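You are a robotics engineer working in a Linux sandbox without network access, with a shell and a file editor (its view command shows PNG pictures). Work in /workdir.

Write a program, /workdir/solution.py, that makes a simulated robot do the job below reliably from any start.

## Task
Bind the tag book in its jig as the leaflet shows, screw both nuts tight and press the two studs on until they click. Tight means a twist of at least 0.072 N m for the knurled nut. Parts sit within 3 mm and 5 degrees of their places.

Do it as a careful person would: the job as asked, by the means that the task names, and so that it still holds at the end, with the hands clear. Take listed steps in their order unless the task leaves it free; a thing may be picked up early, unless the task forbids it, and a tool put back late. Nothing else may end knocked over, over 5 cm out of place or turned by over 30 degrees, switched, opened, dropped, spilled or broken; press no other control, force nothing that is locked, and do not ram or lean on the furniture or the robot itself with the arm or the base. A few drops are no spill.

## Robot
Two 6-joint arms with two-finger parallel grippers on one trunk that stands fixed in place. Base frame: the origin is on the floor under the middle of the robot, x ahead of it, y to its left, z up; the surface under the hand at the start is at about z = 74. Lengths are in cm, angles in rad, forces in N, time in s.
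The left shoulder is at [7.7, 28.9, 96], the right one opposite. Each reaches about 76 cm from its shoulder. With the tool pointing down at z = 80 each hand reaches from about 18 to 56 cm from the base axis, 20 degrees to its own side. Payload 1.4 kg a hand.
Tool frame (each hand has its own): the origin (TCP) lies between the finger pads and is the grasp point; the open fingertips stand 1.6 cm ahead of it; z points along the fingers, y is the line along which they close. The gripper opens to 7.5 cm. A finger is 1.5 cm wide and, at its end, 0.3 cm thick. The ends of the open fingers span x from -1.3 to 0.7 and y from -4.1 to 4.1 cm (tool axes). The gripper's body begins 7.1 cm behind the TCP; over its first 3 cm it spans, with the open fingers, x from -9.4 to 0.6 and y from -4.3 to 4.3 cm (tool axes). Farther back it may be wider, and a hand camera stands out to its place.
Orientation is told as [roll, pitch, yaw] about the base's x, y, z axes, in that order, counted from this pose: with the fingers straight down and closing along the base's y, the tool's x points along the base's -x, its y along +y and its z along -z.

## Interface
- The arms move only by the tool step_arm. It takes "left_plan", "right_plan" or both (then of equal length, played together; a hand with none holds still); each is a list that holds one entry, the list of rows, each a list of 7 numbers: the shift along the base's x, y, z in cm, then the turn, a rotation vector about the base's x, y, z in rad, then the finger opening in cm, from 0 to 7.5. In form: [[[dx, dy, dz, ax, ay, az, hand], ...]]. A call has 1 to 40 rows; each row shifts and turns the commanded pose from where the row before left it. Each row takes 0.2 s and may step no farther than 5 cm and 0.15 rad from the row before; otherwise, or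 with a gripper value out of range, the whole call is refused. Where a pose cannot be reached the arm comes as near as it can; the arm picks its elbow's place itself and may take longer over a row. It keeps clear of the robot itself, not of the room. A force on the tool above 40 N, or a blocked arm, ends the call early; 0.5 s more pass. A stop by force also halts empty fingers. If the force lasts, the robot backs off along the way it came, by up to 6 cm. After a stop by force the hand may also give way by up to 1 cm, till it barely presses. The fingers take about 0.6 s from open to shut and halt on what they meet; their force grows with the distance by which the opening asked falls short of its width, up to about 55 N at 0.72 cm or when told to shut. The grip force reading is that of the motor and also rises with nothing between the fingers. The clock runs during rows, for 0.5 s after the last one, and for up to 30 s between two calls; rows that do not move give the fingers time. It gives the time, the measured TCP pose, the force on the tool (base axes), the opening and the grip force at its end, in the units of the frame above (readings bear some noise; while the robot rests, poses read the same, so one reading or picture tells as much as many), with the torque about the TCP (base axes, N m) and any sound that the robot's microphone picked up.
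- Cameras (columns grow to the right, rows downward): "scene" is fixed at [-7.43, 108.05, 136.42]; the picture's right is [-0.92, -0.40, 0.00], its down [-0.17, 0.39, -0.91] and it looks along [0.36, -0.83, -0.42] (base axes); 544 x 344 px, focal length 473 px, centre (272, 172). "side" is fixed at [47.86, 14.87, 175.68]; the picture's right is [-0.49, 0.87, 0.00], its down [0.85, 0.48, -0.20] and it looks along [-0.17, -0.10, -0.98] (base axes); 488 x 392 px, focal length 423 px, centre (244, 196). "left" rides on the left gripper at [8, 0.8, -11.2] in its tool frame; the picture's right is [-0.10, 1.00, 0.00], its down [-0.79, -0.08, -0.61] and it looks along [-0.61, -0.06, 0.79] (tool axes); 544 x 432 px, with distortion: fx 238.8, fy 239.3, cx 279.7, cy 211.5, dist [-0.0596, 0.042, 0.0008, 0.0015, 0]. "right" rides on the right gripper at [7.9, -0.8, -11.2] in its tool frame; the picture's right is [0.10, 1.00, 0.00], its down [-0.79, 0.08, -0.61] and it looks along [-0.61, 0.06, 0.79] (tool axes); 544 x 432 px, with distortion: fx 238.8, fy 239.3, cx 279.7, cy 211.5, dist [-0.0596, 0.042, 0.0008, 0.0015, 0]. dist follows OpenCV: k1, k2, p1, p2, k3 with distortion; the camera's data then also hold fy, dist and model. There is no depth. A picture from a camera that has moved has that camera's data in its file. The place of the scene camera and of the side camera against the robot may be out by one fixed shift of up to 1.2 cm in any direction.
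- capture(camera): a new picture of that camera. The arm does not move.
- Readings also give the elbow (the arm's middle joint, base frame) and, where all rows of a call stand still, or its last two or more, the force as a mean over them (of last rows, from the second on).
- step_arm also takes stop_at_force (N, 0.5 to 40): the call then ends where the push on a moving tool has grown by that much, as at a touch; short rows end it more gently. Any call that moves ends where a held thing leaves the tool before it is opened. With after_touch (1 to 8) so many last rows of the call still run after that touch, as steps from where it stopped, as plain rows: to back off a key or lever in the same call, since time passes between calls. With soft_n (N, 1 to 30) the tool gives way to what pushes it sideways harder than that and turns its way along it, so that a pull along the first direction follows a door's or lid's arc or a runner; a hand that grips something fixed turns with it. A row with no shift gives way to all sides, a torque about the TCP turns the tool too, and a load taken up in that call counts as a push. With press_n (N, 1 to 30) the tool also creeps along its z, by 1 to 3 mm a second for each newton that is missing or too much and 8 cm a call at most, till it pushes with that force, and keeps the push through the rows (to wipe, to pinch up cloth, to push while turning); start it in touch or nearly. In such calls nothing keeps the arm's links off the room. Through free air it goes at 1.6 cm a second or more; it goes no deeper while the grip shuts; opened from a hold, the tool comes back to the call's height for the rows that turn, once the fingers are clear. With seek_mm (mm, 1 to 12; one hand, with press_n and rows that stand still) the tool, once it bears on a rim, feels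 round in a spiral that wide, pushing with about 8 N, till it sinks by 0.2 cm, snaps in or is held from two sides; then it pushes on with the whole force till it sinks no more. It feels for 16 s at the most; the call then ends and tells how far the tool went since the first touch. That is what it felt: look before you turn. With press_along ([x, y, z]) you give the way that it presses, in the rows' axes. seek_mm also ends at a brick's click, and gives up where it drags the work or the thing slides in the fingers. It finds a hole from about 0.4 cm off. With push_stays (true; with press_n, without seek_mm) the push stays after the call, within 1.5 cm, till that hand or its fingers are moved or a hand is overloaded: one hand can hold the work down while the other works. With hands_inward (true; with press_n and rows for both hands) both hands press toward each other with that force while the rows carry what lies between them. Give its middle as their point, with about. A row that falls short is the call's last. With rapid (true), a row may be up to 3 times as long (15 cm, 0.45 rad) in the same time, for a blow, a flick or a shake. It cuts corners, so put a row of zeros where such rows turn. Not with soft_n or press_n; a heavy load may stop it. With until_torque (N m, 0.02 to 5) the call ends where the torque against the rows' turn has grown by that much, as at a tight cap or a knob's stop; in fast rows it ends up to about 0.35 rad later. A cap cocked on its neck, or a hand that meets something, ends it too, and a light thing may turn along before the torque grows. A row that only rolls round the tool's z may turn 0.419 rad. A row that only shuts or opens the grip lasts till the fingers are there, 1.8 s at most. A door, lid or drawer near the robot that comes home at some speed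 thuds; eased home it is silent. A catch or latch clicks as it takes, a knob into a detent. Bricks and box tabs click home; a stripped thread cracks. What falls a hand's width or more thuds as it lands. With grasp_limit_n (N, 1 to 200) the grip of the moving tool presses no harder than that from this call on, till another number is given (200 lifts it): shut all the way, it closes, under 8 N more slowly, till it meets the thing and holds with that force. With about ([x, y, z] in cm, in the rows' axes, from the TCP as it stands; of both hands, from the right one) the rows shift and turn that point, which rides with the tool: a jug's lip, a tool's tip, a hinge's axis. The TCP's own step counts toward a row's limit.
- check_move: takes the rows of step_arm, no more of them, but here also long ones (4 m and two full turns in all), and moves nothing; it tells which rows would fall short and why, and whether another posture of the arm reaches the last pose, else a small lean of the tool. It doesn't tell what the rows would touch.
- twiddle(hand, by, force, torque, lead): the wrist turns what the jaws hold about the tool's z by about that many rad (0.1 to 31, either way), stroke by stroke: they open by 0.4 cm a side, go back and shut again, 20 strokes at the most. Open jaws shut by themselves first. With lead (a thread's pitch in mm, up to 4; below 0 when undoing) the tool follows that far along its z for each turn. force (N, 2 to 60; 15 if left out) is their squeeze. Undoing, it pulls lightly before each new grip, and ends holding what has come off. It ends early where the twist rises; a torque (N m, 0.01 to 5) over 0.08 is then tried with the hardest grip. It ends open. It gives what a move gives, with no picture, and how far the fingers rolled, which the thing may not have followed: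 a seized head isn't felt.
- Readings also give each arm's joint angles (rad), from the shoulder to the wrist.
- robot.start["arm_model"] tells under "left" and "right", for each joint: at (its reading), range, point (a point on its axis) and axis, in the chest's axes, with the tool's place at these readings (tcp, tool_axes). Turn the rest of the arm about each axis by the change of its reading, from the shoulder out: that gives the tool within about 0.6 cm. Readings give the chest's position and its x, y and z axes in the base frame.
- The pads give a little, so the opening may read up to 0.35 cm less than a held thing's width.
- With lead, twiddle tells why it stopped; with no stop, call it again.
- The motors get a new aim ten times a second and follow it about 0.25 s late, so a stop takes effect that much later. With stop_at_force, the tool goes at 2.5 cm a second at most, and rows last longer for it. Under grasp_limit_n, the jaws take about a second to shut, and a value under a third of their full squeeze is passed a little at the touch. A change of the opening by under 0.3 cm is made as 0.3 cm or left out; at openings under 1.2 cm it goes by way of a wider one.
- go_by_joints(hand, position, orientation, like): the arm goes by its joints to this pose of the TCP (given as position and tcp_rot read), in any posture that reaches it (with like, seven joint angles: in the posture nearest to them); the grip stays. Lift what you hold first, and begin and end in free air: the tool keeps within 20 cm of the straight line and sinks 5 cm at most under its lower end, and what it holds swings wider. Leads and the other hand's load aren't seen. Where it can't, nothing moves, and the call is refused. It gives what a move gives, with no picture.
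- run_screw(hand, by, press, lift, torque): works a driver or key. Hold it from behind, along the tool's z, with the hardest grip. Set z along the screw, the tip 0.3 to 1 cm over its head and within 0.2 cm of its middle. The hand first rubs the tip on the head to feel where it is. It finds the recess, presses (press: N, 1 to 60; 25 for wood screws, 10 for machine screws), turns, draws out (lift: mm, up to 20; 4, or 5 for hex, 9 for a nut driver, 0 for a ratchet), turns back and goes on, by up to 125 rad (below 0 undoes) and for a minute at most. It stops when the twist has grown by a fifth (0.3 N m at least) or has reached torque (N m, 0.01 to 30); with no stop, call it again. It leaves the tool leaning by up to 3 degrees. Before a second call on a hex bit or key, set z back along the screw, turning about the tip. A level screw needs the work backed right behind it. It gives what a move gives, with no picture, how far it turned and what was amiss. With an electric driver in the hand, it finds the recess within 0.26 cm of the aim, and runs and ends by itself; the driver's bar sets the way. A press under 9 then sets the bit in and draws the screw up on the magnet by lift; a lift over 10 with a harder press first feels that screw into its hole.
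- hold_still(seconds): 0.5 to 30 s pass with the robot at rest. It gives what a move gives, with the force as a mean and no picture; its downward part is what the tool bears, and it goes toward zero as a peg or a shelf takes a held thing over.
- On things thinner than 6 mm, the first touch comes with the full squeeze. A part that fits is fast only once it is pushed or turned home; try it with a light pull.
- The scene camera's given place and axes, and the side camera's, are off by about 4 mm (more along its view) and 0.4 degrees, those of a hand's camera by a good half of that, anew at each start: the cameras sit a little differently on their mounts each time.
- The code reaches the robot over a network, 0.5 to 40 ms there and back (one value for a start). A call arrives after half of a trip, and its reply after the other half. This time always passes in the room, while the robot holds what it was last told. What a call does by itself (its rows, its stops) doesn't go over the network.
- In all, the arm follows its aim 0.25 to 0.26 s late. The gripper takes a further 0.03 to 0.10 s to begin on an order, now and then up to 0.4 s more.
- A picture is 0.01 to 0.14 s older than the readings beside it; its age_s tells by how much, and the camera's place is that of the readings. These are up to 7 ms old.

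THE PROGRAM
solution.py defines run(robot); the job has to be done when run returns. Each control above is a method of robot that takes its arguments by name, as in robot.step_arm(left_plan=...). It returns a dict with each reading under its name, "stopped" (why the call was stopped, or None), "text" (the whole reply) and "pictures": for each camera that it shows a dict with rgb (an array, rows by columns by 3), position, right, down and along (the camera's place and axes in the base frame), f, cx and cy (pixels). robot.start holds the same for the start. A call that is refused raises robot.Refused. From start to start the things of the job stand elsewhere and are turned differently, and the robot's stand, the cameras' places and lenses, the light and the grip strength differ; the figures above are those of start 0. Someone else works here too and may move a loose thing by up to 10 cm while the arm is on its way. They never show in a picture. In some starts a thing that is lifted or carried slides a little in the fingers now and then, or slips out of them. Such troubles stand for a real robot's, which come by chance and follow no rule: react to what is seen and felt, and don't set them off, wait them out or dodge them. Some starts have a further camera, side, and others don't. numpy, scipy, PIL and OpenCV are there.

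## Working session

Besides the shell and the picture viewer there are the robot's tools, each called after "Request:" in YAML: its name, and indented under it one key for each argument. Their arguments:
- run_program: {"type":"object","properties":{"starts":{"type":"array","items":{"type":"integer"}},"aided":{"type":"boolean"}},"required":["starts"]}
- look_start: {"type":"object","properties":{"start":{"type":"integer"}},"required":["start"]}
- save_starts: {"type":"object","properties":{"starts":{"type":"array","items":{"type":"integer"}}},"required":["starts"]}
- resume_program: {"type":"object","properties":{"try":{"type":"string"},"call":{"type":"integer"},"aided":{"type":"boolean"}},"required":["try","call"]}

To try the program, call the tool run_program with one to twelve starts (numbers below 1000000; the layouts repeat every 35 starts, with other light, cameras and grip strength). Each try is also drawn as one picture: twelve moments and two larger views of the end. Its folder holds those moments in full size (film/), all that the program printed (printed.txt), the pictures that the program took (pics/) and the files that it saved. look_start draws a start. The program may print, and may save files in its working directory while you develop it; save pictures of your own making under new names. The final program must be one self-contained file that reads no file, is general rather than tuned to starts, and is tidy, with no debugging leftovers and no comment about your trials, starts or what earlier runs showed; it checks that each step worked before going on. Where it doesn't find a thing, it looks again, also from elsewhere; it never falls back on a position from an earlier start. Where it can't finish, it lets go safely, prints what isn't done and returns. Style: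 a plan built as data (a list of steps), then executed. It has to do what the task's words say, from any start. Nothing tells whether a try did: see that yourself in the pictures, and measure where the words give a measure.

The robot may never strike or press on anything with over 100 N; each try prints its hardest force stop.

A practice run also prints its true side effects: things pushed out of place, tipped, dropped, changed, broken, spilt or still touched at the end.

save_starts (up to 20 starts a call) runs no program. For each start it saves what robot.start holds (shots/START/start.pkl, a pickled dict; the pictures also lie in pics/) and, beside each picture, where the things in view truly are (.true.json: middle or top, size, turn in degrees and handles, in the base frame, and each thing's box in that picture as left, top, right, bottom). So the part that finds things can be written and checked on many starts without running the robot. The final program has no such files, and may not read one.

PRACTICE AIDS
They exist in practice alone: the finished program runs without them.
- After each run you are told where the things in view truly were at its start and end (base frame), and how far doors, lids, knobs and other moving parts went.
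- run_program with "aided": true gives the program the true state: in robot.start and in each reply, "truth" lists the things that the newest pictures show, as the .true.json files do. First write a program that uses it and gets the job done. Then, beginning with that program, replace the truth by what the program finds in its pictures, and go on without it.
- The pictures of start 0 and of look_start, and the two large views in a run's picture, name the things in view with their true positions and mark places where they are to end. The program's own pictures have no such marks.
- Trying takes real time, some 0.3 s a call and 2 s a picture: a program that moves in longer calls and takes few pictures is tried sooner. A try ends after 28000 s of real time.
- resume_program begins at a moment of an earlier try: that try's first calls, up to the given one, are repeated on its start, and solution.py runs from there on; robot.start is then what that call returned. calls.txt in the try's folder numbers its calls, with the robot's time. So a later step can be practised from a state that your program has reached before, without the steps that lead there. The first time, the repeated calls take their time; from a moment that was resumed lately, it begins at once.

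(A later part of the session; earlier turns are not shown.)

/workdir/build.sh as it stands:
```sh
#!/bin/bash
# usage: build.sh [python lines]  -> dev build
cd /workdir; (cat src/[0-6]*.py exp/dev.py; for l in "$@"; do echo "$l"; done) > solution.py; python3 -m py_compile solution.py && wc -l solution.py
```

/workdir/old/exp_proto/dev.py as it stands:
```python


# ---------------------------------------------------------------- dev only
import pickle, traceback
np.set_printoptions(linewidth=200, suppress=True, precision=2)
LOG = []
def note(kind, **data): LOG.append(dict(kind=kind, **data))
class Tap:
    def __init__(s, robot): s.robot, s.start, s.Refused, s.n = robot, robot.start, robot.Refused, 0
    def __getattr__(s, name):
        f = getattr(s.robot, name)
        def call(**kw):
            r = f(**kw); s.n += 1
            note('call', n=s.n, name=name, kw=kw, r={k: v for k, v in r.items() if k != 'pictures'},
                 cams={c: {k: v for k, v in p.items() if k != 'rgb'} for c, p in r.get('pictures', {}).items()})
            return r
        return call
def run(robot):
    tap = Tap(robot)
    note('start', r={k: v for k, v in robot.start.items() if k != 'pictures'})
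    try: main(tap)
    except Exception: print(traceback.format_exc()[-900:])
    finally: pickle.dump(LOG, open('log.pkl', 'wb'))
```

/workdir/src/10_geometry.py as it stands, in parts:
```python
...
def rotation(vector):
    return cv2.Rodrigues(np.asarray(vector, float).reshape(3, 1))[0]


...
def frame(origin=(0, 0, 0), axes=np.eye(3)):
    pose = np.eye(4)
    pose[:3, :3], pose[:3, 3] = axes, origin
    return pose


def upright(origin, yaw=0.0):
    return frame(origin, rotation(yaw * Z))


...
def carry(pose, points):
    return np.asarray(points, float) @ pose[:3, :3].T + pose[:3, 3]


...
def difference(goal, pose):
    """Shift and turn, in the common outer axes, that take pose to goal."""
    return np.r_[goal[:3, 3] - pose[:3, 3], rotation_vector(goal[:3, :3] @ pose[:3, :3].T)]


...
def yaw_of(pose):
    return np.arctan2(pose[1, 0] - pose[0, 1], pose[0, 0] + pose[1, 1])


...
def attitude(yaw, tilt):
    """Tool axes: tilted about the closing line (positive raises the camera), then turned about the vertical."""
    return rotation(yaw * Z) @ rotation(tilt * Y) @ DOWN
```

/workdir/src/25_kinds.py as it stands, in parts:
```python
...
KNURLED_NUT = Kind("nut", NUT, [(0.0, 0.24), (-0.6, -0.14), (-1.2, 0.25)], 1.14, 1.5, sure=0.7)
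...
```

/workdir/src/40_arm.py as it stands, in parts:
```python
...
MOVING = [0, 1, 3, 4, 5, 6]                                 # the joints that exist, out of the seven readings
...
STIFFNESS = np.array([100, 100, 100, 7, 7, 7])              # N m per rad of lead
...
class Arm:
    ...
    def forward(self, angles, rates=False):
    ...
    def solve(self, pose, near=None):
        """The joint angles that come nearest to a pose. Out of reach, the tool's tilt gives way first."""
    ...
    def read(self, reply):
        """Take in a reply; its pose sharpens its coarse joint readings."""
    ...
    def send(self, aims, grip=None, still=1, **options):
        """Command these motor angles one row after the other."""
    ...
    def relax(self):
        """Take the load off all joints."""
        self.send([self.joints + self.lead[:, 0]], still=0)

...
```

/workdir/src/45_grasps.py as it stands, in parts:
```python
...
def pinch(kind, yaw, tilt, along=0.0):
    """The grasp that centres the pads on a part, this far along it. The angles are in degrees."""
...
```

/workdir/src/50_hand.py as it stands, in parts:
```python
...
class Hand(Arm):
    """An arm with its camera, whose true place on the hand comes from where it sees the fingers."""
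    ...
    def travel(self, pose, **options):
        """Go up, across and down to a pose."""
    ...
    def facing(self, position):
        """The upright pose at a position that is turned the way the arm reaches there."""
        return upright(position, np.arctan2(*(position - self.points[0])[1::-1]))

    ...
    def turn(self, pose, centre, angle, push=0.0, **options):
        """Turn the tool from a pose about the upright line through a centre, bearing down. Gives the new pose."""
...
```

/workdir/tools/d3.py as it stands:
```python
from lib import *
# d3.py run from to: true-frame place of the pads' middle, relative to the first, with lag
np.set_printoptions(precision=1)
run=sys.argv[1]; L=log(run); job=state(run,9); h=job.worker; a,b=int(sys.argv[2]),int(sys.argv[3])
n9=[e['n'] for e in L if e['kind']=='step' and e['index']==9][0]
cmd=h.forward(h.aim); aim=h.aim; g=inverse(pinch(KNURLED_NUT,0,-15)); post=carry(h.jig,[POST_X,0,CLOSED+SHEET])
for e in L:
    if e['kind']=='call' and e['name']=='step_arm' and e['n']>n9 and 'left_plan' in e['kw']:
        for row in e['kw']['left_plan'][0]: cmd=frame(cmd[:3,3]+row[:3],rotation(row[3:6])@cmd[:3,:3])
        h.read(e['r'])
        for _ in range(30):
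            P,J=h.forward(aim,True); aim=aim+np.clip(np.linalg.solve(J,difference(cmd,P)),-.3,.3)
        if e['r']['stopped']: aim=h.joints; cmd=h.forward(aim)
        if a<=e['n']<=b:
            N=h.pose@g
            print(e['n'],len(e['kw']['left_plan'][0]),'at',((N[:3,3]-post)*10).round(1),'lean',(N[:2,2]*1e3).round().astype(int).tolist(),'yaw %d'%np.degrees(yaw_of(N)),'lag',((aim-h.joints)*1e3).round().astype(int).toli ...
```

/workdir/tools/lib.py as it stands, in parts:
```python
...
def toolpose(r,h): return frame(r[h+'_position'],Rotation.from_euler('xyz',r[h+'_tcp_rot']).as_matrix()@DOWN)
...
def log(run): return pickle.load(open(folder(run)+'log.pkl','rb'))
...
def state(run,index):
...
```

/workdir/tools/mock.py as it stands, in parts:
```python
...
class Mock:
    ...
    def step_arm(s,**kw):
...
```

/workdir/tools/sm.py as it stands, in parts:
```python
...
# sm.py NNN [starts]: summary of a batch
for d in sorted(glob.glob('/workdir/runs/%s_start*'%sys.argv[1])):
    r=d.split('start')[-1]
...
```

```bash
cd /workdir/tools; sed -i 's/        for _ in range(30):/        aim=h.joints.copy()\n        for _ in range(30):/' d3.py; python d3.py 024:60 526 564; python d3.py 024:35 478 514
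```

```text
526 5 at [-0.8  1.  -0.7] lean [0, 4] yaw 60 lag [-4, -5, -18, 23, -8, -26] 1.36 [13.2, -4.7, 1.5]
528 36 at [-0.2  3.2 -2.2] lean [2, -1] yaw -111 lag [-15, 40, -52, 50, -7, -25] 1.36 [-12.6, 2.4, 0.2]
529 1 at [ 1.4  2.6 -1.7] lean [-4, 2] yaw -111 lag [-10, 6, -16, 26, 2, -10] 1.36 [12.6, -4.2, 1.8]
530 3 at [ 2.7  2.2 -1.9] lean [-14, 5] yaw -111 lag [-10, 16, -36, 47, 0, -11] 2.65 [12.4, -3.8, 3.5]
531 37 at [-3.7  3.4  0.4] lean [11, -3] yaw 68 lag [-2, 38, -53, 32, 12, -4] 2.69 [-4.1, 2.4, 0.7]
532 6 at [0.6 1.2 1.3] lean [-4, 3] yaw 68 lag [-3, 35, -45, 9, -10, -17] 2.69 [-8.1, 2.9, 0.7]
533 4 at [0.7 0.8 1.2] lean [-4, 5] yaw 68 lag [-3, 35, -45, 10, -8, -18] 1.36 [-6.1, 4.1, 1.1]
534 5 at [-0.3  1.6  1.9] lean [-6, 3] yaw 60 lag [-4, 4, -24, 25, -11, -28] 1.36 [4.1, -0.5, -0.4]
536 36 at [-0.8  2.   0.5] lean [2, 5] yaw -111 lag [-16, 46, -51, 45, -3, -25] 1.36 [-12.6, 2.7, 0.5]
537 1 at [0.3 1.5 0.9] lean [-4, 7] yaw -111 lag [-10, 10, -23, 29, 2, -10] 1.36 [12.0, -4.6, 2.4]
538 3 at [-2.1  2.4 -1.8] lean [1, 5] yaw -111 lag [-11, 16, -46, 40, 1, -12] 2.69 [6.7, -2.5, 1.0]
539 37 at [-4.5  3.1 -0.1] lean [10, -4] yaw 68 lag [-4, 43, -64, 38, 11, -3] 2.69 [-9.4, 4.5, 0.8]
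540 6 at [3.  0.1 2.5] lean [-19, 8] yaw 68 lag [-4, -11, -62, 22, -7, -6] 2.69 [5.1, -1.7, -1.2]
541 6 at [ 4.3 -0.6  4.8] lean [-23, 9] yaw 68 lag [-4, 28, -51, 35, -9, -19] 2.69 [-5.5, 2.1, -1.0]
542 6 at [ 3.  -0.4  4. ] lean [-19, 7] yaw 68 lag [-5, 33, -54, 42, -9, -22] 2.69 [-2.5, 2.1, 0.2]
543 4 at [ 1.7 -0.   3.8] lean [-14, 6] yaw 68 lag [-5, 33, -53, 36, -8, -22] 1.36 [-1.0, 1.4, 1.5]
544 5 at [1.5 0.4 3.7] lean [-13, 6] yaw 61 lag [-14, 9, -17, 29, -10, -31] 1.36 [9.8, -5.3, 2.7]
546 36 at [-0.5  3.   2. ] lean [-1, 2] yaw -111 lag [-15, 55, -54, 49, -6, -26] 1.36 [-12.1, 3.0, 1.6]
547 1 at [0.8 2.6 2.8] lean [-8, 5] yaw -111 lag [-9, 15, -22, 33, 1, -10] 1.36 [11.9, -4.3, 3.5]
548 3 at [-3.3  4.  -2.4] lean [5, 0] yaw -111 lag [-10, 17, -46, 42, 2, -10] 2.69 [11.1, -3.5, 3.2]
549 37 at [-4.9  2.9 -1.3] lean [11, -7] yaw 68 lag [-5, 45, -66, 44, 9, -4] 2.69 [-9.2, 5.4, 0.2]
550 6 at [ 3.3 -0.5  1.9] lean [-20, 6] yaw 68 lag [-6, -10, -57, 23, 9, -10] 2.69 [10.4, -2.8, -1.9]
551 6 at [ 2.9 -0.4  3.9] lean [-22, 6] yaw 68 lag [-5, -3, -62, 46, 9, -20] 2.69 [9.1, -3.4, -1.2]
552 6 at [0.4 0.5 3. ] lean [-12, 2] yaw 68 lag [-6, 30, -63, 44, 9, -18] 2.69 [0.0, 0.8, 0.5]
553 4 at [-0.4  0.7  2.6] lean [-10, 0] yaw 68 lag [-7, 31, -65, 43, 8, -19] 1.36 [-8.3, 3.0, -0.8]
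554 5 at [-0.7  1.2  2.8] lean [-9, 2] yaw 60 lag [-15, 15, -33, 41, -11, -27] 1.36 [11.2, -6.2, 3.5]
556 36 at [-0.6  3.2  1.4] lean [2, 2] yaw -111 lag [-15, 50, -48, 51, -5, -27] 1.36 [-10.6, 1.3, 1.0]
557 1 at [0.3 2.8 1.9] lean [-9, 6] yaw -111 lag [-10, 25, -43, 53, 2, -11] 1.36 [12.0, -4.8, 4.0]
558 3 at [-5.1  4.8  0.1] lean [11, -1] yaw -111 lag [-11, 26, -52, 41, 1, -12] 2.69 [5.7, -2.3, 0.8]
559 37 at [-16.3   9.8   1.5] lean [47, -41] yaw 67 lag [-8, 55, -74, 6, -10, 8] 2.69 [-8.1, 3.6, 2.8]
560 6 at [-15.3   9.4   1.4] lean [43, -39] yaw 67 lag [-7, 54, -74, -46, -18, 13] 2.69 [-6.1, 2.6, 4.2]
561 6 at [-13.9   8.8   1.5] lean [38, -37] yaw 67 lag [-7, 54, -73, -93, -27, 20] 2.69 [-6.9, 3.0, 4.7]
562 6 at [-12.4   7.8   1.4] lean [33, -33] yaw 67 lag [-6, 54, -73, -134, -34, 26] 2.69 [-7.5, 4.2, 5.7]
563 4 at [ 29.2 -12.    3.7] lean [-123, 51] yaw 69 lag [-1, 53, -71, 32, -12, -5] 0.0 [-4.4, 2.0, 0.5]
564 1 at [ 37.1 -13.3  -4.8] lean [-155, 61] yaw 70 lag [-7, 8, -54, 17, -1, -6] 0.0 [6.7, -2.4, -0.4]
479 36 at [-1.9  2.9 -0.8] lean [-4, -7] yaw -113 lag [2, 55, -80, 68, -9, -3] 1.39 [-5.8, 2.0, 1.0]
480 1 at [-1.4  2.7 -0.9] lean [-7, -5] yaw -113 lag [6, 23, -54, 51, 5, 8] 1.39 [8.9, -4.4, 2.8]
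481 3 at [-4.8  4.4 -4.1] lean [3, -10] yaw -113 lag [7, 23, -68, 53, 4, 8] 2.69 [5.6, -3.4, 0.0]
482 37 at [-5.1  4.  -0.5] lean [11, -3] yaw 66 lag [13, 56, -97, 65, 13, 21] 2.69 [-6.1, 4.3, 0.0]
483 6 at [1.7 0.  1.8] lean [-17, 14] yaw 66 lag [13, 6, -97, 47, -6, 15] 2.69 [3.1, -0.7, -2.7]
484 6 at [ 2.5 -0.8  4.1] lean [-22, 17] yaw 66 lag [12, 11, -97, 65, -9, 0] 2.69 [6.3, -2.4, -2.2]
485 6 at [ 1.3 -1.6  3.8] lean [-16, 20] yaw 66 lag [12, 46, -96, 66, -5, -2] 2.69 [-0.2, 1.4, 0.1]
486 4 at [-0.4 -1.1  3.9] lean [-10, 18] yaw 66 lag [12, 46, -95, 59, -5, 0] 1.38 [-5.5, 3.1, -0.3]
487 5 at [-2.  -0.6  3. ] lean [-6, 14] yaw 58 lag [11, 34, -66, 66, 0, -9] 1.38 [8.4, -4.1, 2.5]
489 36 at [-1.6  4.1  2.3] lean [-10, -8] yaw -113 lag [3, 72, -88, 76, -12, -3] 1.38 [-8.4, 2.1, 2.8]
490 1 at [-1.1  4.4  2.3] lean [-13, -9] yaw -113 lag [6, 27, -52, 56, 2, 9] 1.38 [5.2, -2.9, 2.6]
491 3 at [-6.2  6.5 -0.6] lean [3, -15] yaw -113 lag [7, 28, -66, 51, 4, 8] 2.68 [5.0, -2.5, 1.1]
492 37 at [-8.2  3.  -1.8] lean [17, -2] yaw 66 lag [10, 65, -109, 76, 18, 20] 2.68 [-8.5, 5.3, -0.2]
493 6 at [-0.   0.3  1.5] lean [-13, 6] yaw 66 lag [10, 5, -98, 40, 15, 19] 2.68 [0.0, -0.3, -2.8]
494 4 at [1.2 0.1 3.3] lean [-20, 7] yaw 66 lag [11, 10, -99, 43, 14, 19] 1.38 [4.2, -1.9, 0.5]
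495 5 at [-1.7  0.3  2.3] lean [-7, 11] yaw 58 lag [3, 33, -68, 67, -4, -7] 1.38 [7.4, -5.7, 2.6]
497 36 at [-1.6  4.5  1.9] lean [-10, -7] yaw -113 lag [4, 72, -90, 77, -12, -2] 1.38 [-8.0, 3.4, 2.0]
498 1 at [-1.   4.5  1.9] lean [-20, -4] yaw -113 lag [6, 37, -70, 71, 3, 10] 1.38 [10.1, -3.0, 3.5]
499 3 at [-6.   6.7 -1.5] lean [-4, -11] yaw -113 lag [7, 36, -83, 67, 3, 9] 2.69 [3.8, -1.4, 0.9]
500 37 at [-8.1  2.7 -1.8] lean [17, -1] yaw 66 lag [10, 64, -107, 73, 18, 16] 2.68 [-8.6, 5.2, 0.6]
501 6 at [-0.3 -0.4  2.4] lean [-16, 12] yaw 66 lag [11, 14, -107, 47, 19, 13] 2.68 [2.6, -1.2, -3.2]
502 6 at [ 2.4 -0.6  2.5] lean [-27, 11] yaw 66 lag [10, 50, -107, 54, 16, 2] 2.68 [-4.2, 1.2, -0.6]
503 6 at [0.3 0.  2. ] lean [-20, 8] yaw 66 lag [9, 52, -107, 64, -4, -1] 2.68 [-4.0, 2.7, -1.5]
504 4 at [-0.3  0.2  2.2] lean [-17, 7] yaw 66 lag [9, 51, -106, 60, -4, 1] 1.38 [-6.6, 4.0, -0.4]
505 5 at [-1.7  0.3  1.4] lean [-5, 7] yaw 58 lag [2, 33, -61, 66, -6, -10] 1.36 [7.9, -5.2, 2.4]
507 36 at [-1.4  4.2  0.9] lean [-11, -7] yaw -113 lag [4, 76, -92, 85, -12, 1] 1.38 [-2.4, -0.4, 4.2]
508 1 at [-1.5  4.2  1. ] lean [-14, -5] yaw -113 lag [7, 37, -59, 63, 5, 10] 1.38 [9.4, -4.2, 4.0]
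509 3 at [-6.6  6.7 -3.1] lean [-1, -12] yaw -113 lag [6, 40, -81, 68, 3, 9] 2.68 [4.8, -2.5, 1.2]
510 37 at [-23.6   2.8   0.1] lean [73, -1] yaw 65 lag [6, 75, -112, 29, 41, 28] 2.67 [-10.0, 4.7, 2.5]
511 6 at [-22.7   3.1  -0.1] lean [67, -8] yaw 65 lag [4, 75, -112, -34, 65, 38] 2.67 [-7.0, 2.2, 4.8]
512 6 at [-21.3   3.2  -0.1] lean [55, -22] yaw 65 lag [-2, 74, -111, -94, 77, 43] 2.67 [-8.8, 2.9, 6.5]
513 6 at [-20.1   3.6  -0. ] lean [46, -32] yaw 65 lag [-6, 74, -110, -151, 93, 52] 2.68 [-10.2, 3.0, 7.3]
514 4 at [-26.9   8.5   1.8] lean [69, -53] yaw 65 lag [-6, 78, -111, -184, 85, 55] 0.31 [-5.3, -0.9, 9.7]
```

```bash
cd /workdir; cat > exp/e30.py <<'EOF'
def main(robot):
    h=Hand(robot,'left'); U=np.array([10,10,10,1e3,1e3,1e3]); np.set_printoptions(precision=1)
    def raw(rows): 
        h.read(robot.step_arm(left_plan=[[list(map(float,r))+[h.grip] for r in rows]])); return h.forward(h.joints)
    def shake():
        a=np.array([0,0,1.5,0,0,0]); b=np.array([1.5,1.5,0,0,0,.1])
        return raw([a,a,b,-b/2,-b/2,-a,-a/2,-a/4,-a/4,0*a,0*a])
    h.travel(frame([42,10,88],attitude(-.5,-.26)))
    shake(); P=shake(); print('same',difference(shake(),P)*U)
    for name,row in (('x .004',[.004,0,0,0,0,0]),('rz .0004',[0,0,0,0,0,.0004]),('x .014',[.014,0,0,0,0,0]),('rz .0014',[0,0,0,0,0,.0014]),('x .0004 big',[.0004,0,0,0,0,0])):
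        P=shake(); row=np.array(row)
        for _ in range(2): raw([row]*40)
        print(name,'want',row*80*U,'got',difference(shake(),P)*U)
        raw([-row*20]*4)
    g=pinch(KNURLED_NUT,0,-15); c=np.array([48.5,11,86.]); f=yaw_of(h.facing(c))
    T=upright(c,f+1.57)@g; h.travel(T)
    for k in range(10):
        T2=h.turn(T,c,-3.14); a=h.joints.copy(); h.turn(T2,c,3.14)
        print(k,(a*1e3).round(),(h.joints*1e3).round(),((h.aim-h.joints)*1e3).round())
    for k in range(8):
        T2=h.turn(T,c,-3.14); h.relax(); h.send([],grip=2.7,still=3); a=h.joints.copy(); h.turn(T2,c,3.14); b=h.joints.copy(); h.send([],grip=4,still=4)
        print(k,(a*1e3).round(),(b*1e3).round(),((h.aim-h.joints)*1e3).round())
    print(h.reply['text'])
EOF
./build.sh "$(cat exp/e30.py)"
```

```text
1570 solution.py
```

Request:
run_program:
  starts: [35]

```text
start 35: the program ran to its end; ended at 450 s after 90 calls; force stops 0; side effects: none; picture: runs/025_start35/film.png
truly, at the start (base frame, cm): spacer bar middle [46.1, 40.1, 75.0], turned -91.0 degrees; pink page middle [46.7, 29.0, 76.0], turned -87.0 degrees; spacer bar middle [34.5, -25.5, 75.0], turned -105.0 degrees; cream page middle [37.2, -14.6, 76.0], turned -104.0 degrees; spacer bar middle [36.9, 39.6, 75.0], turned -85.0 degrees; gold page middle [37.6, 28.4, 76.0], turned -87.0 degrees; spacer bar middle [43.4, -27.7, 75.0], turned -99.0 degrees; teal front cover middle [46.1, -16.8, 75.9], turned -104.0 degrees; knurled nut middle [52.9, 26.3, 75.3], turned -87.0 degrees; knurled nut middle [52.6, -15.3, 75.3], turned -104.0 degrees; red rose stud middle [53.2, 32.9, 75.6], turned -87.0 degrees; blue jewel stud middle [51.6, -21.8, 75.3], turned -104.0 degrees; back cover middle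 [47.0, 6.0, 78.2], turned -90.0 degrees; binding jig middle [47.0, 6.0, 74.8], turned -90.0 degrees; page tray middle [43.5, 32.8, 74.7], turned -87.0 degrees; cover tray middle [42.2, -20.0, 74.7], turned -104.0 degrees
truly, at the end (base frame, cm): spacer bar middle [46.1, 40.1, 75.0], turned -91.0 degrees; pink page middle [46.7, 29.0, 76.0], turned -87.0 degrees; spacer bar middle [34.5, -25.5, 75.0], turned -105.0 degrees; cream page middle [37.2, -14.6, 76.0], turned -104.0 degrees; spacer bar middle [36.9, 39.6, 75.0], turned -85.0 degrees; gold page middle [37.6, 28.4, 76.0], turned -87.0 degrees; spacer bar middle [43.4, -27.7, 75.0], turned -99.0 degrees; teal front cover middle [46.1, -16.8, 75.9], turned -104.0 degrees; knurled nut middle [52.9, 26.3, 75.3], turned -87.0 degrees; knurled nut middle [52.6, -15.3, 75.3], turned -104.0 degrees; red rose stud middle [53.2, 32.9, 75.6], turned -87.0 degrees; blue jewel stud middle [51.6, -21.8, 75.3], turned -104.0 degrees; back cover middle [47.0, 6.0, 78.2], turned -90.0 degrees; binding jig middle [47.0, 6.0, 74.8], turned -90.0 degrees; tag book leaflet middle [69.4, 4.5, 87.3], turned -91.0 degrees; page tray middle [43.5, 32.8, 74.7], turned -87.0 degrees
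80.] [ -2.  49. -73.  32.   8.   2.]
4 [  409.   815.  1065.  1260.  1309. -1580.] [ 432.  819. 1055. 1271. 1836. 1575.] [ -1.  55. -81.  37.  10.   8.]
5 [  407.   817.  1057.  1269.  1307. -1587.] [ 433.  822. 1048. 1277. 1840. 1574.] [ -2.  51. -73.  30.   6.   8.]
6 [  407.   813.  1067.  1260.  1307. -1580.] [ 431.  821. 1050. 1272. 1836. 1569.] [ -1.  53. -75.  36.  10.  14.]
7 [  407.   811.  1072.  1255.  1305. -1586.] [ 432.  818. 1061. 1266. 1840. 1574.] [ -2.  56. -86.  41.   6.   9.]
8 [  406.   809.  1074.  1256.  1306. -1581.] [ 432.  818. 1058. 1270. 1841. 1573.] [ -2.  56. -83.  37.   5.  10.]
9 [  405.   809.  1071.  1258.  1306. -1587.] [ 433.  817. 1058. 1264. 1840. 1576.] [ -2.  56. -83.  43.   6.   7.]
0 [  404.   800.  1111.  1228.  1307. -1583.] [ 432.  821. 1051. 1274. 1841. 1573.] [ -1.  50. -72.  28.   5.   8.]
1 [  402.   804.  1097.  1234.  1304. -1587.] [ 431.  819. 1059. 1268. 1840. 1571.] [ -1.  54. -79.  31.   5.   5.]
2 [  402.   806.  1097.  1241.  1304. -1593.] [ 432.  815. 1067. 1263. 1841. 1571.] [ -2.  52. -78.  34.   3.   7.]
3 [  404.   798.  1117.  1225.  1306. -1589.] [ 430.  818. 1059. 1270. 1840. 1569.] [  0.  56. -86.  38.   6.   9.]
4 [  400.   803.  1116.  1222.  1304. -1592.] [ 432.  817. 1065. 1269. 1843. 1570.] [ -1.  58. -90.  40.   3.   7.]
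5 [  401.   796.  1126.  1218.  1306. -1592.] [ 431.  818. 1059. 1272. 1841. 1568.] [ -1.  56. -84.  36.   5.  10.]
6 [  399.   797.  1123.  1218.  1302. -1600.] [ 431.  813. 1068. 1266. 1841. 1573.] [ -1.  54. -83.  36.   3.  10.]
7 [  399.   794.  1137.  1211.  1302. -1593.] [ 431.  814. 1069. 1259. 1843. 1564.] [ -2.  60. -92.  43.   1.  14.]
clock: 449.8
left_position: [48.13, 10.89, 87.74]
left_tcp_rot: [0.006, -0.274, 1.136]
left_ft_force: [-8.5, 4.8, -1.4]
left_mean force: [-8.51, 5.08, -1.26]
left_ft_torque: [-0.09, -0.02, -0.06]
left_opening: 4.03
left_grasp_force: 0.0
left_joint angles: [0.431, 0.813, 0.0, 1.068, 1.265, 1.845, 1.569]
left_elbow: [25.3, 21.09, 114.11]
right_position: [25.53, -47.43, 96.46]
right_tcp_rot: [-0.007, 0.005, -0.009]
right_ft_force: [-0.4, 0.1, -0.8]
right_mean force: [0.15, 0.05, -0.01]
right_ft_torque: [0.0, 0.02, 0.04]
right_opening: 7.5
right_grasp_force: 0.0
right_joint angles: [-0.625, 0.093, 0.0, 1.791, 1.258, 1.58, -0.616]
right_elbow: [9.61, -32.6, 122.31]
left joints allow a turn about the tool's z of: [1.396, -0.349]
chest position: [0.01, 0.02, 95.98]
chest axes: [[1.0, 0.0, 0.0], [0.0, 1.0, 0.0], [0.0, 0.0, 1.0]]
276 s
```

```bash
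cd /workdir; head -20 runs/025_start35/printed.txt
```

```text
same [-0.9 -1.6 -0.5  0.4 -0.4 -3.1]
x .004 want [3.2 0.  0.  0.  0.  0. ] got [ 0.3  0.  -1.   0.9  1.  -1.3]
rz .0004 want [ 0.  0.  0.  0.  0. 32.] got [-0.7 -1.5 -1.1 -5.7  1.8 27.2]
x .014 want [11.2  0.   0.   0.   0.   0. ] got [ 8.2  0.7  4.4 -4.3 -8.1  1.9]
rz .0014 want [  0.   0.   0.   0.   0. 112.] got [ -0.7  -2.5   1.4  -2.7   1.9 111.1]
x .0004 big want [0.3 0.  0.  0.  0.  0. ] got [ 0.3 -0.9 -0.  -1.4 -2.9  0.8]
0 [  409.   824.  1046.  1269.  1307. -1575.] [ 434.  820. 1054. 1268. 1836. 1581.] [ -3.  54. -79.  39.  10.   2.]
1 [  408.   820.  1054.  1268.  1307. -1581.] [ 432.  822. 1050. 1270. 1836. 1572.] [ -2.  51. -75.  37.  10.  11.]
2 [  409.   818.  1055.  1265.  1307. -1583.] [ 433.  819. 1057. 1267. 1836. 1574.] [ -3.  55. -82.  40.  10.   9.]
3 [  408.   822.  1050.  1270.  1309. -1577.] [ 433.  824. 1048. 1275. 1838. 1580.] [ -2.  49. -73.  32.   8.   2.]
4 [  409.   815.  1065.  1260.  1309. -1580.] [ 432.  819. 1055. 1271. 1836. 1575.] [ -1.  55. -81.  37.  10.   8.]
5 [  407.   817.  1057.  1269.  1307. -1587.] [ 433.  822. 1048. 1277. 1840. 1574.] [ -2.  51. -73.  30.   6.   8.]
6 [  407.   813.  1067.  1260.  1307. -1580.] [ 431.  821. 1050. 1272. 1836. 1569.] [ -1.  53. -75.  36.  10.  14.]
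7 [  407.   811.  1072.  1255.  1305. -1586.] [ 432.  818. 1061. 1266. 1840. 1574.] [ -2.  56. -86.  41.   6.   9.]
8 [  406.   809.  1074.  1256.  1306. -1581.] [ 432.  818. 1058. 1270. 1841. 1573.] [ -2.  56. -83.  37.   5.  10.]
9 [  405.   809.  1071.  1258.  1306. -1587.] [ 433.  817. 1058. 1264. 1840. 1576.] [ -2.  56. -83.  43.   6.   7.]
0 [  404.   800.  1111.  1228.  1307. -1583.] [ 432.  821. 1051. 1274. 1841. 1573.] [ -1.  50. -72.  28.   5.   8.]
1 [  402.   804.  1097.  1234.  1304. -1587.] [ 431.  819. 1059. 1268. 1840. 1571.] [ -1.  54. -79.  31.   5.   5.]
2 [  402.   806.  1097.  1241.  1304. -1593.] [ 432.  815. 1067. 1263. 1841. 1571.] [ -2.  52. -78.  34.   3.   7.]
3 [  404.   798.  1117.  1225.  1306. -1589.] [ 430.  818. 1059. 1270. 1840. 1569.] [  0.  56. -86.  38.   6.   9.]
```

```bash
cd /workdir/tools; cat > d4.py <<'EOF'
from lib import *
np.set_printoptions(precision=1)
def chain(h,q):
    link=np.eye(4); A=[];P=[]
    for axis,point,angle in zip(h.axes,h.points,q-h.zero):
        A.append(link[:3,:3]@axis); P.append(carry(link,point)); t=rotation(angle*axis); link=link@frame(point-t@point,t)
    return np.array(A),np.array(P),link@h.rest
def data(run,rnd=2):
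    L=log(run); h=state(run,1).worker; h.shift=np.zeros(3)
    cmd=toolpose(L[0]['r'],'left'); out=[]; lastq=np.array(L[0]['r']['left_joint angles'])[MOVING]
    end=([e['n'] for e in L if e['kind']=='step' and e['index']==9]+[1e9])[0]
    for e in L:
        if e['kind']=='call' and e['name']=='step_arm' and 'left_plan' in e['kw']:
            if e['r']['stopped'] or e['n']>end: break
            rows=np.array(e['kw']['left_plan'][0]); hist=[cmd]
            for row in rows: cmd=frame(cmd[:3,3]+row[:3].round(rnd),rotation(row[3:6])@cmd[:3,:3]); hist.append(cmd)
            q=np.array(e['r']['left_joint angles'])[MOVING]; M=toolpose(e['r'],'left')
            if len(rows)>=9 and len(rows)<40 and M[2,3]>83.5 and q[2]>0.7:
                J=h.forward(q,True)[1]; lag=np.linalg.solve(J,difference(cmd,M))
                J=h.forward(q+lag/2,True)[1]; Ji=np.linalg.inv(J); lag=Ji@difference(cmd,M)
                k=len(hist)//2; v=Ji@difference(hist[-1],hist[-4]); v2=Ji@difference(hist[-1],hist[k])
                way=np.sign(v)*(np.sign(v)==np.sign(v2))*(np.sign(v)==np.sign(q-lastq))*(np.abs(q-lastq)>0.03)
                A,P,T=chain(h,q)
                pts=[(P[2],2),(P[3],3),(P[4],4),(T[:3,3],6),(carry(T,[8,0,-11]),6)]
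                G=np.array([[A[j]@np.cross((p-P[j])/100,-Z*9.81)*(j<k) for p,k in pts] for j in range(6)])/STIFFNESS[:,None]
                out.append((e['n'],q,lag,way,Ji,-G,e['r']['left_opening']))
            lastq=q
    return out
def fit(D,use):
    R=[];y=[];js=[]
    for n,q,lag,way,Ji,G,op in D:
        for j in np.flatnonzero(way):
            R.append(np.r_[np.eye(6)[j]*way[j],Ji[j]*('d' in use),G[j]*('g' in use),np.eye(6)[j]*('c' in use)]); y.append(lag[j]); js.append(j)
    R,y,js=np.array(R),np.array(y),np.array(js)
    x=least_squares(lambda x:np.r_[(R@x-y)/0.003,x*1e-1],np.zeros(R.shape[1]),loss='soft_l1').x; r=R@x-y
    return x,np.array([1.48*np.median(np.abs(r[js==j])) for j in range(6)])
if __name__=='__main__':
  for s in sys.argv[1:]:
    for rnd,use in ((9,'dg'),(2,'c'),(2,'d'),(2,'g'),(2,'gc'),(2,'dg'),(2,'dgc')):
        D=data('024:'+s,rnd); x,r=fit(D,use)
        print(s,len(D),rnd,use.ljust(3),'res',r*1e3,'f',(x[:6]*1e3).round(),'d',(x[6:12]*[10,10,10,1e3,1e3,1e3]).round(),'m',(x[12:17]*1e3).round(),'c',(x[17:]*1e3).round())
EOF
python d4.py 67 35 60 53
```

```text
67 21 9 dg  res [2.9 4.3 5.8 4.6 1.6 3.6] f [ 7. 23. 14. 11. 10. 10.] d [-1.  0.  3.  1. -1.  0.] m [ 933. -464.  123.   -1.  -31.] c [0. 0. 0. 0. 0. 0.]
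67 21 2 c   res [0.9 4.7 2.8 4.6 2.4 1.8] f [ 7. 20. 15. 12. 10. 10.] d [-0.  0. -0. -0. -0.  0.] m [-0.  0. -0. -0. -0.] c [-0.  1. -3.  0. -1.  1.]
67 21 2 d   res [1.3 5.3 3.1 3.5 1.6 2.7] f [ 7. 21. 16. 11. 11. 10.] d [ 1. -0.  1. -1. -2.  1.] m [0. 0. 0. 0. 0.] c [0. 0. 0. 0. 0. 0.]
67 21 2 g   res [0.9 5.2 3.4 4.  1.9 2.9] f [ 7. 20. 15. 12. 10. 10.] d [ 0.  0.  0. -0.  0. -0.] m [-284.  122.  -28.   18.  -16.] c [0. 0. 0. 0. 0. 0.]
67 21 2 gc  res [0.9 3.9 2.9 4.  1.2 1.8] f [ 7. 24. 15. 12. 10. 10.] d [ 0.  0. -0. -0.  0.  0.] m [893. -29. -14.  22. -25.] c [-0.  7. -4.  2.  1.  1.]
67 21 2 dg  res [1.3 5.1 3.2 3.5 1.3 1.9] f [ 8. 23. 16. 11. 10. 10.] d [ 1.  0.  1.  1. -1.  2.] m [ 626. -195.   29.   22.  -23.] c [0. 0. 0. 0. 0. 0.]
67 21 2 dgc res [1.  4.5 2.4 2.9 1.4 2.4] f [ 7. 25. 17. 12. 10. 10.] d [ 1.  2.  1.  4. -3.  2.] m [ 949. -241.  -58.   63.  -21.] c [ 2.  2. -8. -2. -3.  2.]
35 27 9 dg  res [ 2.   3.2 10.7  7.6  1.7  3. ] f [ 4. 22. 15.  7. 11.  9.] d [ 3. -1.  2. -1. -2. -1.] m [ 838. -290.   28.   67.  -15.] c [0. 0. 0. 0. 0. 0.]
35 27 2 c   res [1.9 4.  2.4 2.7 3.1 3. ] f [ 4. 19. 13.  9. 13.  9.] d [ 0. -0. -0.  0. -0. -0.] m [-0.  0. -0. -0.  0.] c [-1. -0. -1. -1. -2. -2.]
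35 27 2 d   res [1.9 2.8 2.9 3.4 2.6 3.2] f [ 4. 19. 14.  9. 13.  9.] d [ 1.  0.  0. -1. -2. -1.] m [0. 0. 0. 0. 0.] c [0. 0. 0. 0. 0. 0.]
35 27 2 g   res [1.9 4.3 2.6 3.1 1.9 3.8] f [ 4. 19. 13.  8. 11. 10.] d [-0.  0.  0. -0.  0.  0.] m [-38.  43. -25.  42. -24.] c [0. 0. 0. 0. 0. 0.]
35 27 2 gc  res [1.9 3.6 3.  2.8 2.1 3. ] f [ 4. 22. 13.  9. 10.  9.] d [-0.  0. -0. -0.  0. -0.] m [1503. -773. -181.   70.  -26.] c [ -1. -16. -24. -10.  -0.  -2.]
35 27 2 dg  res [2.2 2.3 2.6 3.3 2.1 3.1] f [ 4. 21. 14.  8. 11.  9.] d [ 1.  1.  0.  0. -1. -0.] m [506. -97. -15.  51. -23.] c [0. 0. 0. 0. 0. 0.]
35 27 2 dgc res [2.  2.4 2.5 1.8 1.8 2.4] f [ 4. 22. 15.  9. 10.  9.] d [ 1.  3.  0.  5. -3.  0.] m [1186. -714. -131.  111.  -18.] c [  3. -15. -17.  -9.  -5.   3.]
60 26 9 dg  res [3.4 5.  6.  6.2 1.5 4.1] f [ 5. 20. 10. 10. 11.  8.] d [ 1.  1.  0.  0. -1.  0.] m [ 66. -39. -35.  83.   1.] c [0. 0. 0. 0. 0. 0.]
60 26 2 c   res [2.1 5.  5.4 3.3 3.3 2.2] f [ 5. 21. 13. 11. 12.  9.] d [0. 0. 0. 0. 0. 0.] m [0. 0. 0. 0. 0.] c [ 0.  2. -5.  0. -1.  2.]
60 26 2 d   res [1.7 4.8 5.  4.  3.3 1.6] f [ 6. 20. 12. 11. 12.  9.] d [ 1. -1.  0. -1. -1.  1.] m [0. 0. 0. 0. 0.] c [0. 0. 0. 0. 0. 0.]
60 26 2 g   res [1.9 4.6 5.8 3.  2.5 3.6] f [ 5. 20. 13. 10. 12.  9.] d [-0.  0. -0.  0.  0. -0.] m [-593.  164.  -24.   33.   -4.] c [0. 0. 0. 0. 0. 0.]
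60 26 2 gc  res [2.1 4.4 6.6 2.8 1.9 2.2] f [ 5. 22. 13. 11. 11.  9.] d [ 0.  0.  0.  0. -0.  0.] m [ 1452. -1112.  -236.    58.    -5.] c [  0. -29. -37. -15.  -0.   2.]
60 26 2 dg  res [1.8 5.  4.4 3.9 2.4 1.2] f [ 6. 21. 11. 10. 12.  9.] d [ 1. -1. -1. -1. -1.  1.] m [ 86.  52. -54.  55.   2.] c [0. 0. 0. 0. 0. 0.]
60 26 2 dgc res [2.  4.2 4.2 4.4 2.  1.5] f [ 6. 22. 11. 11. 11.  9.] d [ 1. -0. -1.  1. -1.  4.] m [ 1855. -1527.  -141.    64.     0.] c [ -1. -39. -42.  -5.  -2.  -3.]
53 15 9 dg  res [2.7 4.7 5.  4.3 4.3 4. ] f [ 7. 27. 20. 13. 27. 10.] d [  2.  -2.   0. -15.  -4.  -3.] m [ 902.  -98.  126. -347.   61.] c [0. 0. 0. 0. 0. 0.]
53 15 2 c   res [0.5 6.6 8.3 5.3 2.4 3.3] f [ 5. 24. 18.  3. 13. 12.] d [0. 0. 0. 0. 0. 0.] m [0. 0. 0. 0. 0.] c [-0.  1. -4.  4. -2. -1.]
53 15 2 d   res [0.8 6.  7.9 3.5 1.4 2.8] f [ 5. 24. 18.  7. 13. 11.] d [ 1. -0.  0. -2. -1. -1.] m [0. 0. 0. 0. 0.] c [0. 0. 0. 0. 0. 0.]
53 15 2 g   res [0.8 8.6 7.8 4.9 1.4 3. ] f [ 5. 23. 18. -0. 11. 12.] d [-0. -0.  0. -0.  0.  0.] m [-201.  206. -131.   48.  -13.] c [0. 0. 0. 0. 0. 0.]
53 15 2 gc  res [0.5 7.  7.9 6.2 2.  3.2] f [ 5. 26. 18.  5. 10. 12.] d [ 0.  0. -0. -0.  0. -0.] m [1514. -315. -681.   80.  -11.] c [ -0. -16. -29. -42.  -0.  -1.]
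53 15 2 dg  res [1.1 5.3 4.5 3.5 2.  3.3] f [ 7. 26. 19.  5. 28. 11.] d [  4.  -3.  -2. -17.  -9.  -2.] m [ 102.  543. -162. -282.  110.] c [0. 0. 0. 0. 0. 0.]
53 15 2 dgc res [1.4 4.6 6.6 2.  1.6 2. ] f [ 6. 30. 25.  9. 24. 12.] d [  3.  -1.  -3. -15.  -7.  -0.] m [1639. -134. -794. -191.   80.] c [  3. -24. -43. -38.   2.   2.]
```

```bash
cd /workdir/tools; cat > d5.py <<'EOF'
from lib import *
from d4 import chain
np.set_printoptions(precision=1)
def data(run,side):
    L=log(run); j=state(run,1); h=j.worker if side=='left' else j.helper; h.shift=np.zeros(3)
    cmd=toolpose(L[0]['r'],side); out=[]; lastq=np.array(L[0]['r'][side+'_joint angles'])[MOVING]; stops=0
    end=([e['n'] for e in L if e['kind']=='step' and e['index']==9]+[1e9])[0]
    for e in L:
        if e['kind']=='call' and e['name']=='step_arm' and side+'_plan' in e['kw']:
            if e['n']>end: break
            rows=np.array(e['kw'][side+'_plan'][0]); hist=[cmd]
            for row in rows: cmd=frame(cmd[:3,3]+row[:3].round(2),rotation(row[3:6])@cmd[:3,:3]); hist.append(cmd)
            q=np.array(e['r'][side+'_joint angles'])[MOVING]; M=toolpose(e['r'],side)
            if e['r']['stopped']: break
            if len(rows)>=6 and len(rows)<40 and M[2,3]>82.5 and q[2]>0.7 and not rows[-1,:6].any():
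                J=h.forward(q,True)[1]; lag=np.linalg.solve(J,difference(cmd,M))
                J=h.forward(q+lag/2,True)[1]; Ji=np.linalg.inv(J); lag=Ji@difference(cmd,M)
                k=len(hist)//2; v=Ji@difference(hist[-1],hist[-5]); v2=Ji@difference(hist[-1],hist[k])
                way=np.sign(v)*(np.sign(v)==np.sign(v2))*(np.sign(v)==np.sign(q-lastq))*(np.abs(q-lastq)>0.03)
                A,P,T=chain(h,q)
                pts=[((P[1]+P[2])/2,2,1.2),((P[2]+P[3])/2,3,1.0),(P[4],4,.7),(carry(T,[0,0,-9]),6,.7)]
                G=np.array([sum(m*A[j]@np.cross((p-P[j])/100,-Z*9.81)*(j<k) for p,k,m in pts) for j in range(6)])
                out.append(np.r_[lag,way,G,np.abs(q-lastq),np.abs(v),difference(M,h.forward(q)),e['r']['clock']])
            lastq=q
    return np.array(out)
runs=[d.split('/')[-1].replace('_start',':') for d in sorted(glob.glob('/workdir/runs/%s_start*'%sys.argv[1]))]
for side in ('left','right'):
    Ds=[D for D in (data(r,side) for r in runs) if len(D)>4]
    D=np.vstack(Ds); print(side,len(D),'fk resid',D[:,30:36].std(0)*[10,10,10,1e3,1e3,1e3],D[:,30:36].mean(0)*[10,10,10,1e3,1e3,1e3])
    for j in range(6):
        R=[];y=[]
        for k,D in enumerate(Ds):
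            D=D[(D[:,6+j]!=0)&(np.abs(D[:,j])<0.06)]; w=D[:,6+j]; g=np.abs(D[:,12+j]); 
            R.append(np.c_[w[:,None]*np.eye(len(Ds))[k],w*(g-np.abs(np.vstack(Ds)[:,12+j]).mean()),np.ones(len(D)),w*(np.log(D[:,24+j])+4)]); y.append(D[:,j])
        R=np.vstack(R);y=np.concatenate(y)
        x=least_squares(lambda x:np.r_[(R@x-y)/0.003,x*30],np.zeros(R.shape[1]),loss='soft_l1').x; r=R@x-y
        per=[np.median(-r[R[:,k]!=0]) for k in range(len(Ds)) if (R[:,k]!=0).any()]
        print(j,len(y),'f',(x[:-3]*1e3).round().astype(int).tolist(),'load,c,v',x[-3:]*1e3,'g %.1f+-%.1f'%(np.abs(np.vstack(Ds)[:,12+j]).mean(),np.abs(np.vstack(Ds)[:,12+j]).std()),'res %.1f %.1f'%(1480*np.median(np.abs(r)),1e3*r.std()),'c per run %.1f'%(np.std(per)*1e3))
EOF
python d5.py 024
```

```text
left 720 fk resid [0.3 0.4 0.3 0.9 1.1 1.1] [ 0.  -0.1  0.1  0.  -0.  -0.1]
0 239 f [6, 7, 4, 7, 6, 7, 5, 6, 6, 5, 7] load,c,v [ 0.  -0.1 -0.4] g 0.0+-0.0 res 1.6 1.9 c per run 0.4
1 341 f [24, 28, 24, 24, 25, 25, 24, 24, 25, 24, 25] load,c,v [ 2.3 -3.2  0.4] g 9.8+-1.9 res 3.2 3.9 c per run 1.3
2 341 f [12, 11, 12, 15, 15, 13, 13, 16, 12, 13, 14] load,c,v [ 0.8 -2.3  1. ] g 4.9+-0.3 res 4.7 7.4 c per run 1.2
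3 298 f [9, 6, 8, 9, 8, 7, 9, 10, 11, 10, 11] load,c,v [ 1.1 -0.9  1.6] g 0.4+-0.2 res 3.8 6.0 c per run 1.1
4 178 f [9, 13, 13, 14, 13, 10, 11, 14, 11, 12, 11] load,c,v [ 0.5 -0.7  0. ] g 0.1+-0.1 res 2.7 3.3 c per run 1.0
5 240 f [8, 12, 8, 12, 6, 7, 9, 11, 10, 7, 8] load,c,v [4.3 0.8 1.4] g 0.0+-0.0 res 3.0 4.3 c per run 2.0
right 265 fk resid [0.3 0.3 0.3 1.  1.1 1. ] [ 0.  -0.   0.1  0.  -0.1 -0. ]
0 173 f [5, 7, 6, 5, 7, 5, 6, 6, 6, 5, 6, 6] load,c,v [-0.  -0.8  0.1] g 0.0+-0.0 res 1.8 1.8 c per run 0.6
1 250 f [21, 19, 20, 19, 20, 21, 19, 20, 23, 19, 20, 22] load,c,v [ 2.3 -3.1 -0.3] g 8.1+-2.2 res 3.0 3.6 c per run 1.2
2 245 f [13, 11, 11, 12, 13, 14, 14, 15, 13, 15, 14, 12] load,c,v [ 0.8 -1.9  0.8] g 4.8+-0.2 res 4.7 5.7 c per run 1.9
3 222 f [9, 10, 7, 11, 9, 8, 9, 11, 11, 12, 11, 8] load,c,v [ 5.7 -1.6  1.7] g 0.3+-0.2 res 3.9 4.8 c per run 1.2
4 161 f [9, 12, 10, 11, 14, 15, 11, 10, 14, 11, 10, 13] load,c,v [12.8 -1.4  0.6] g 0.1+-0.0 res 2.3 2.3 c per run 0.8
5 186 f [9, 7, 10, 11, 11, 12, 11, 7, 10, 10, 8, 10] load,c,v [-8.1 -0.9  0.8] g 0.0+-0.0 res 2.4 2.4 c per run 0.8
```

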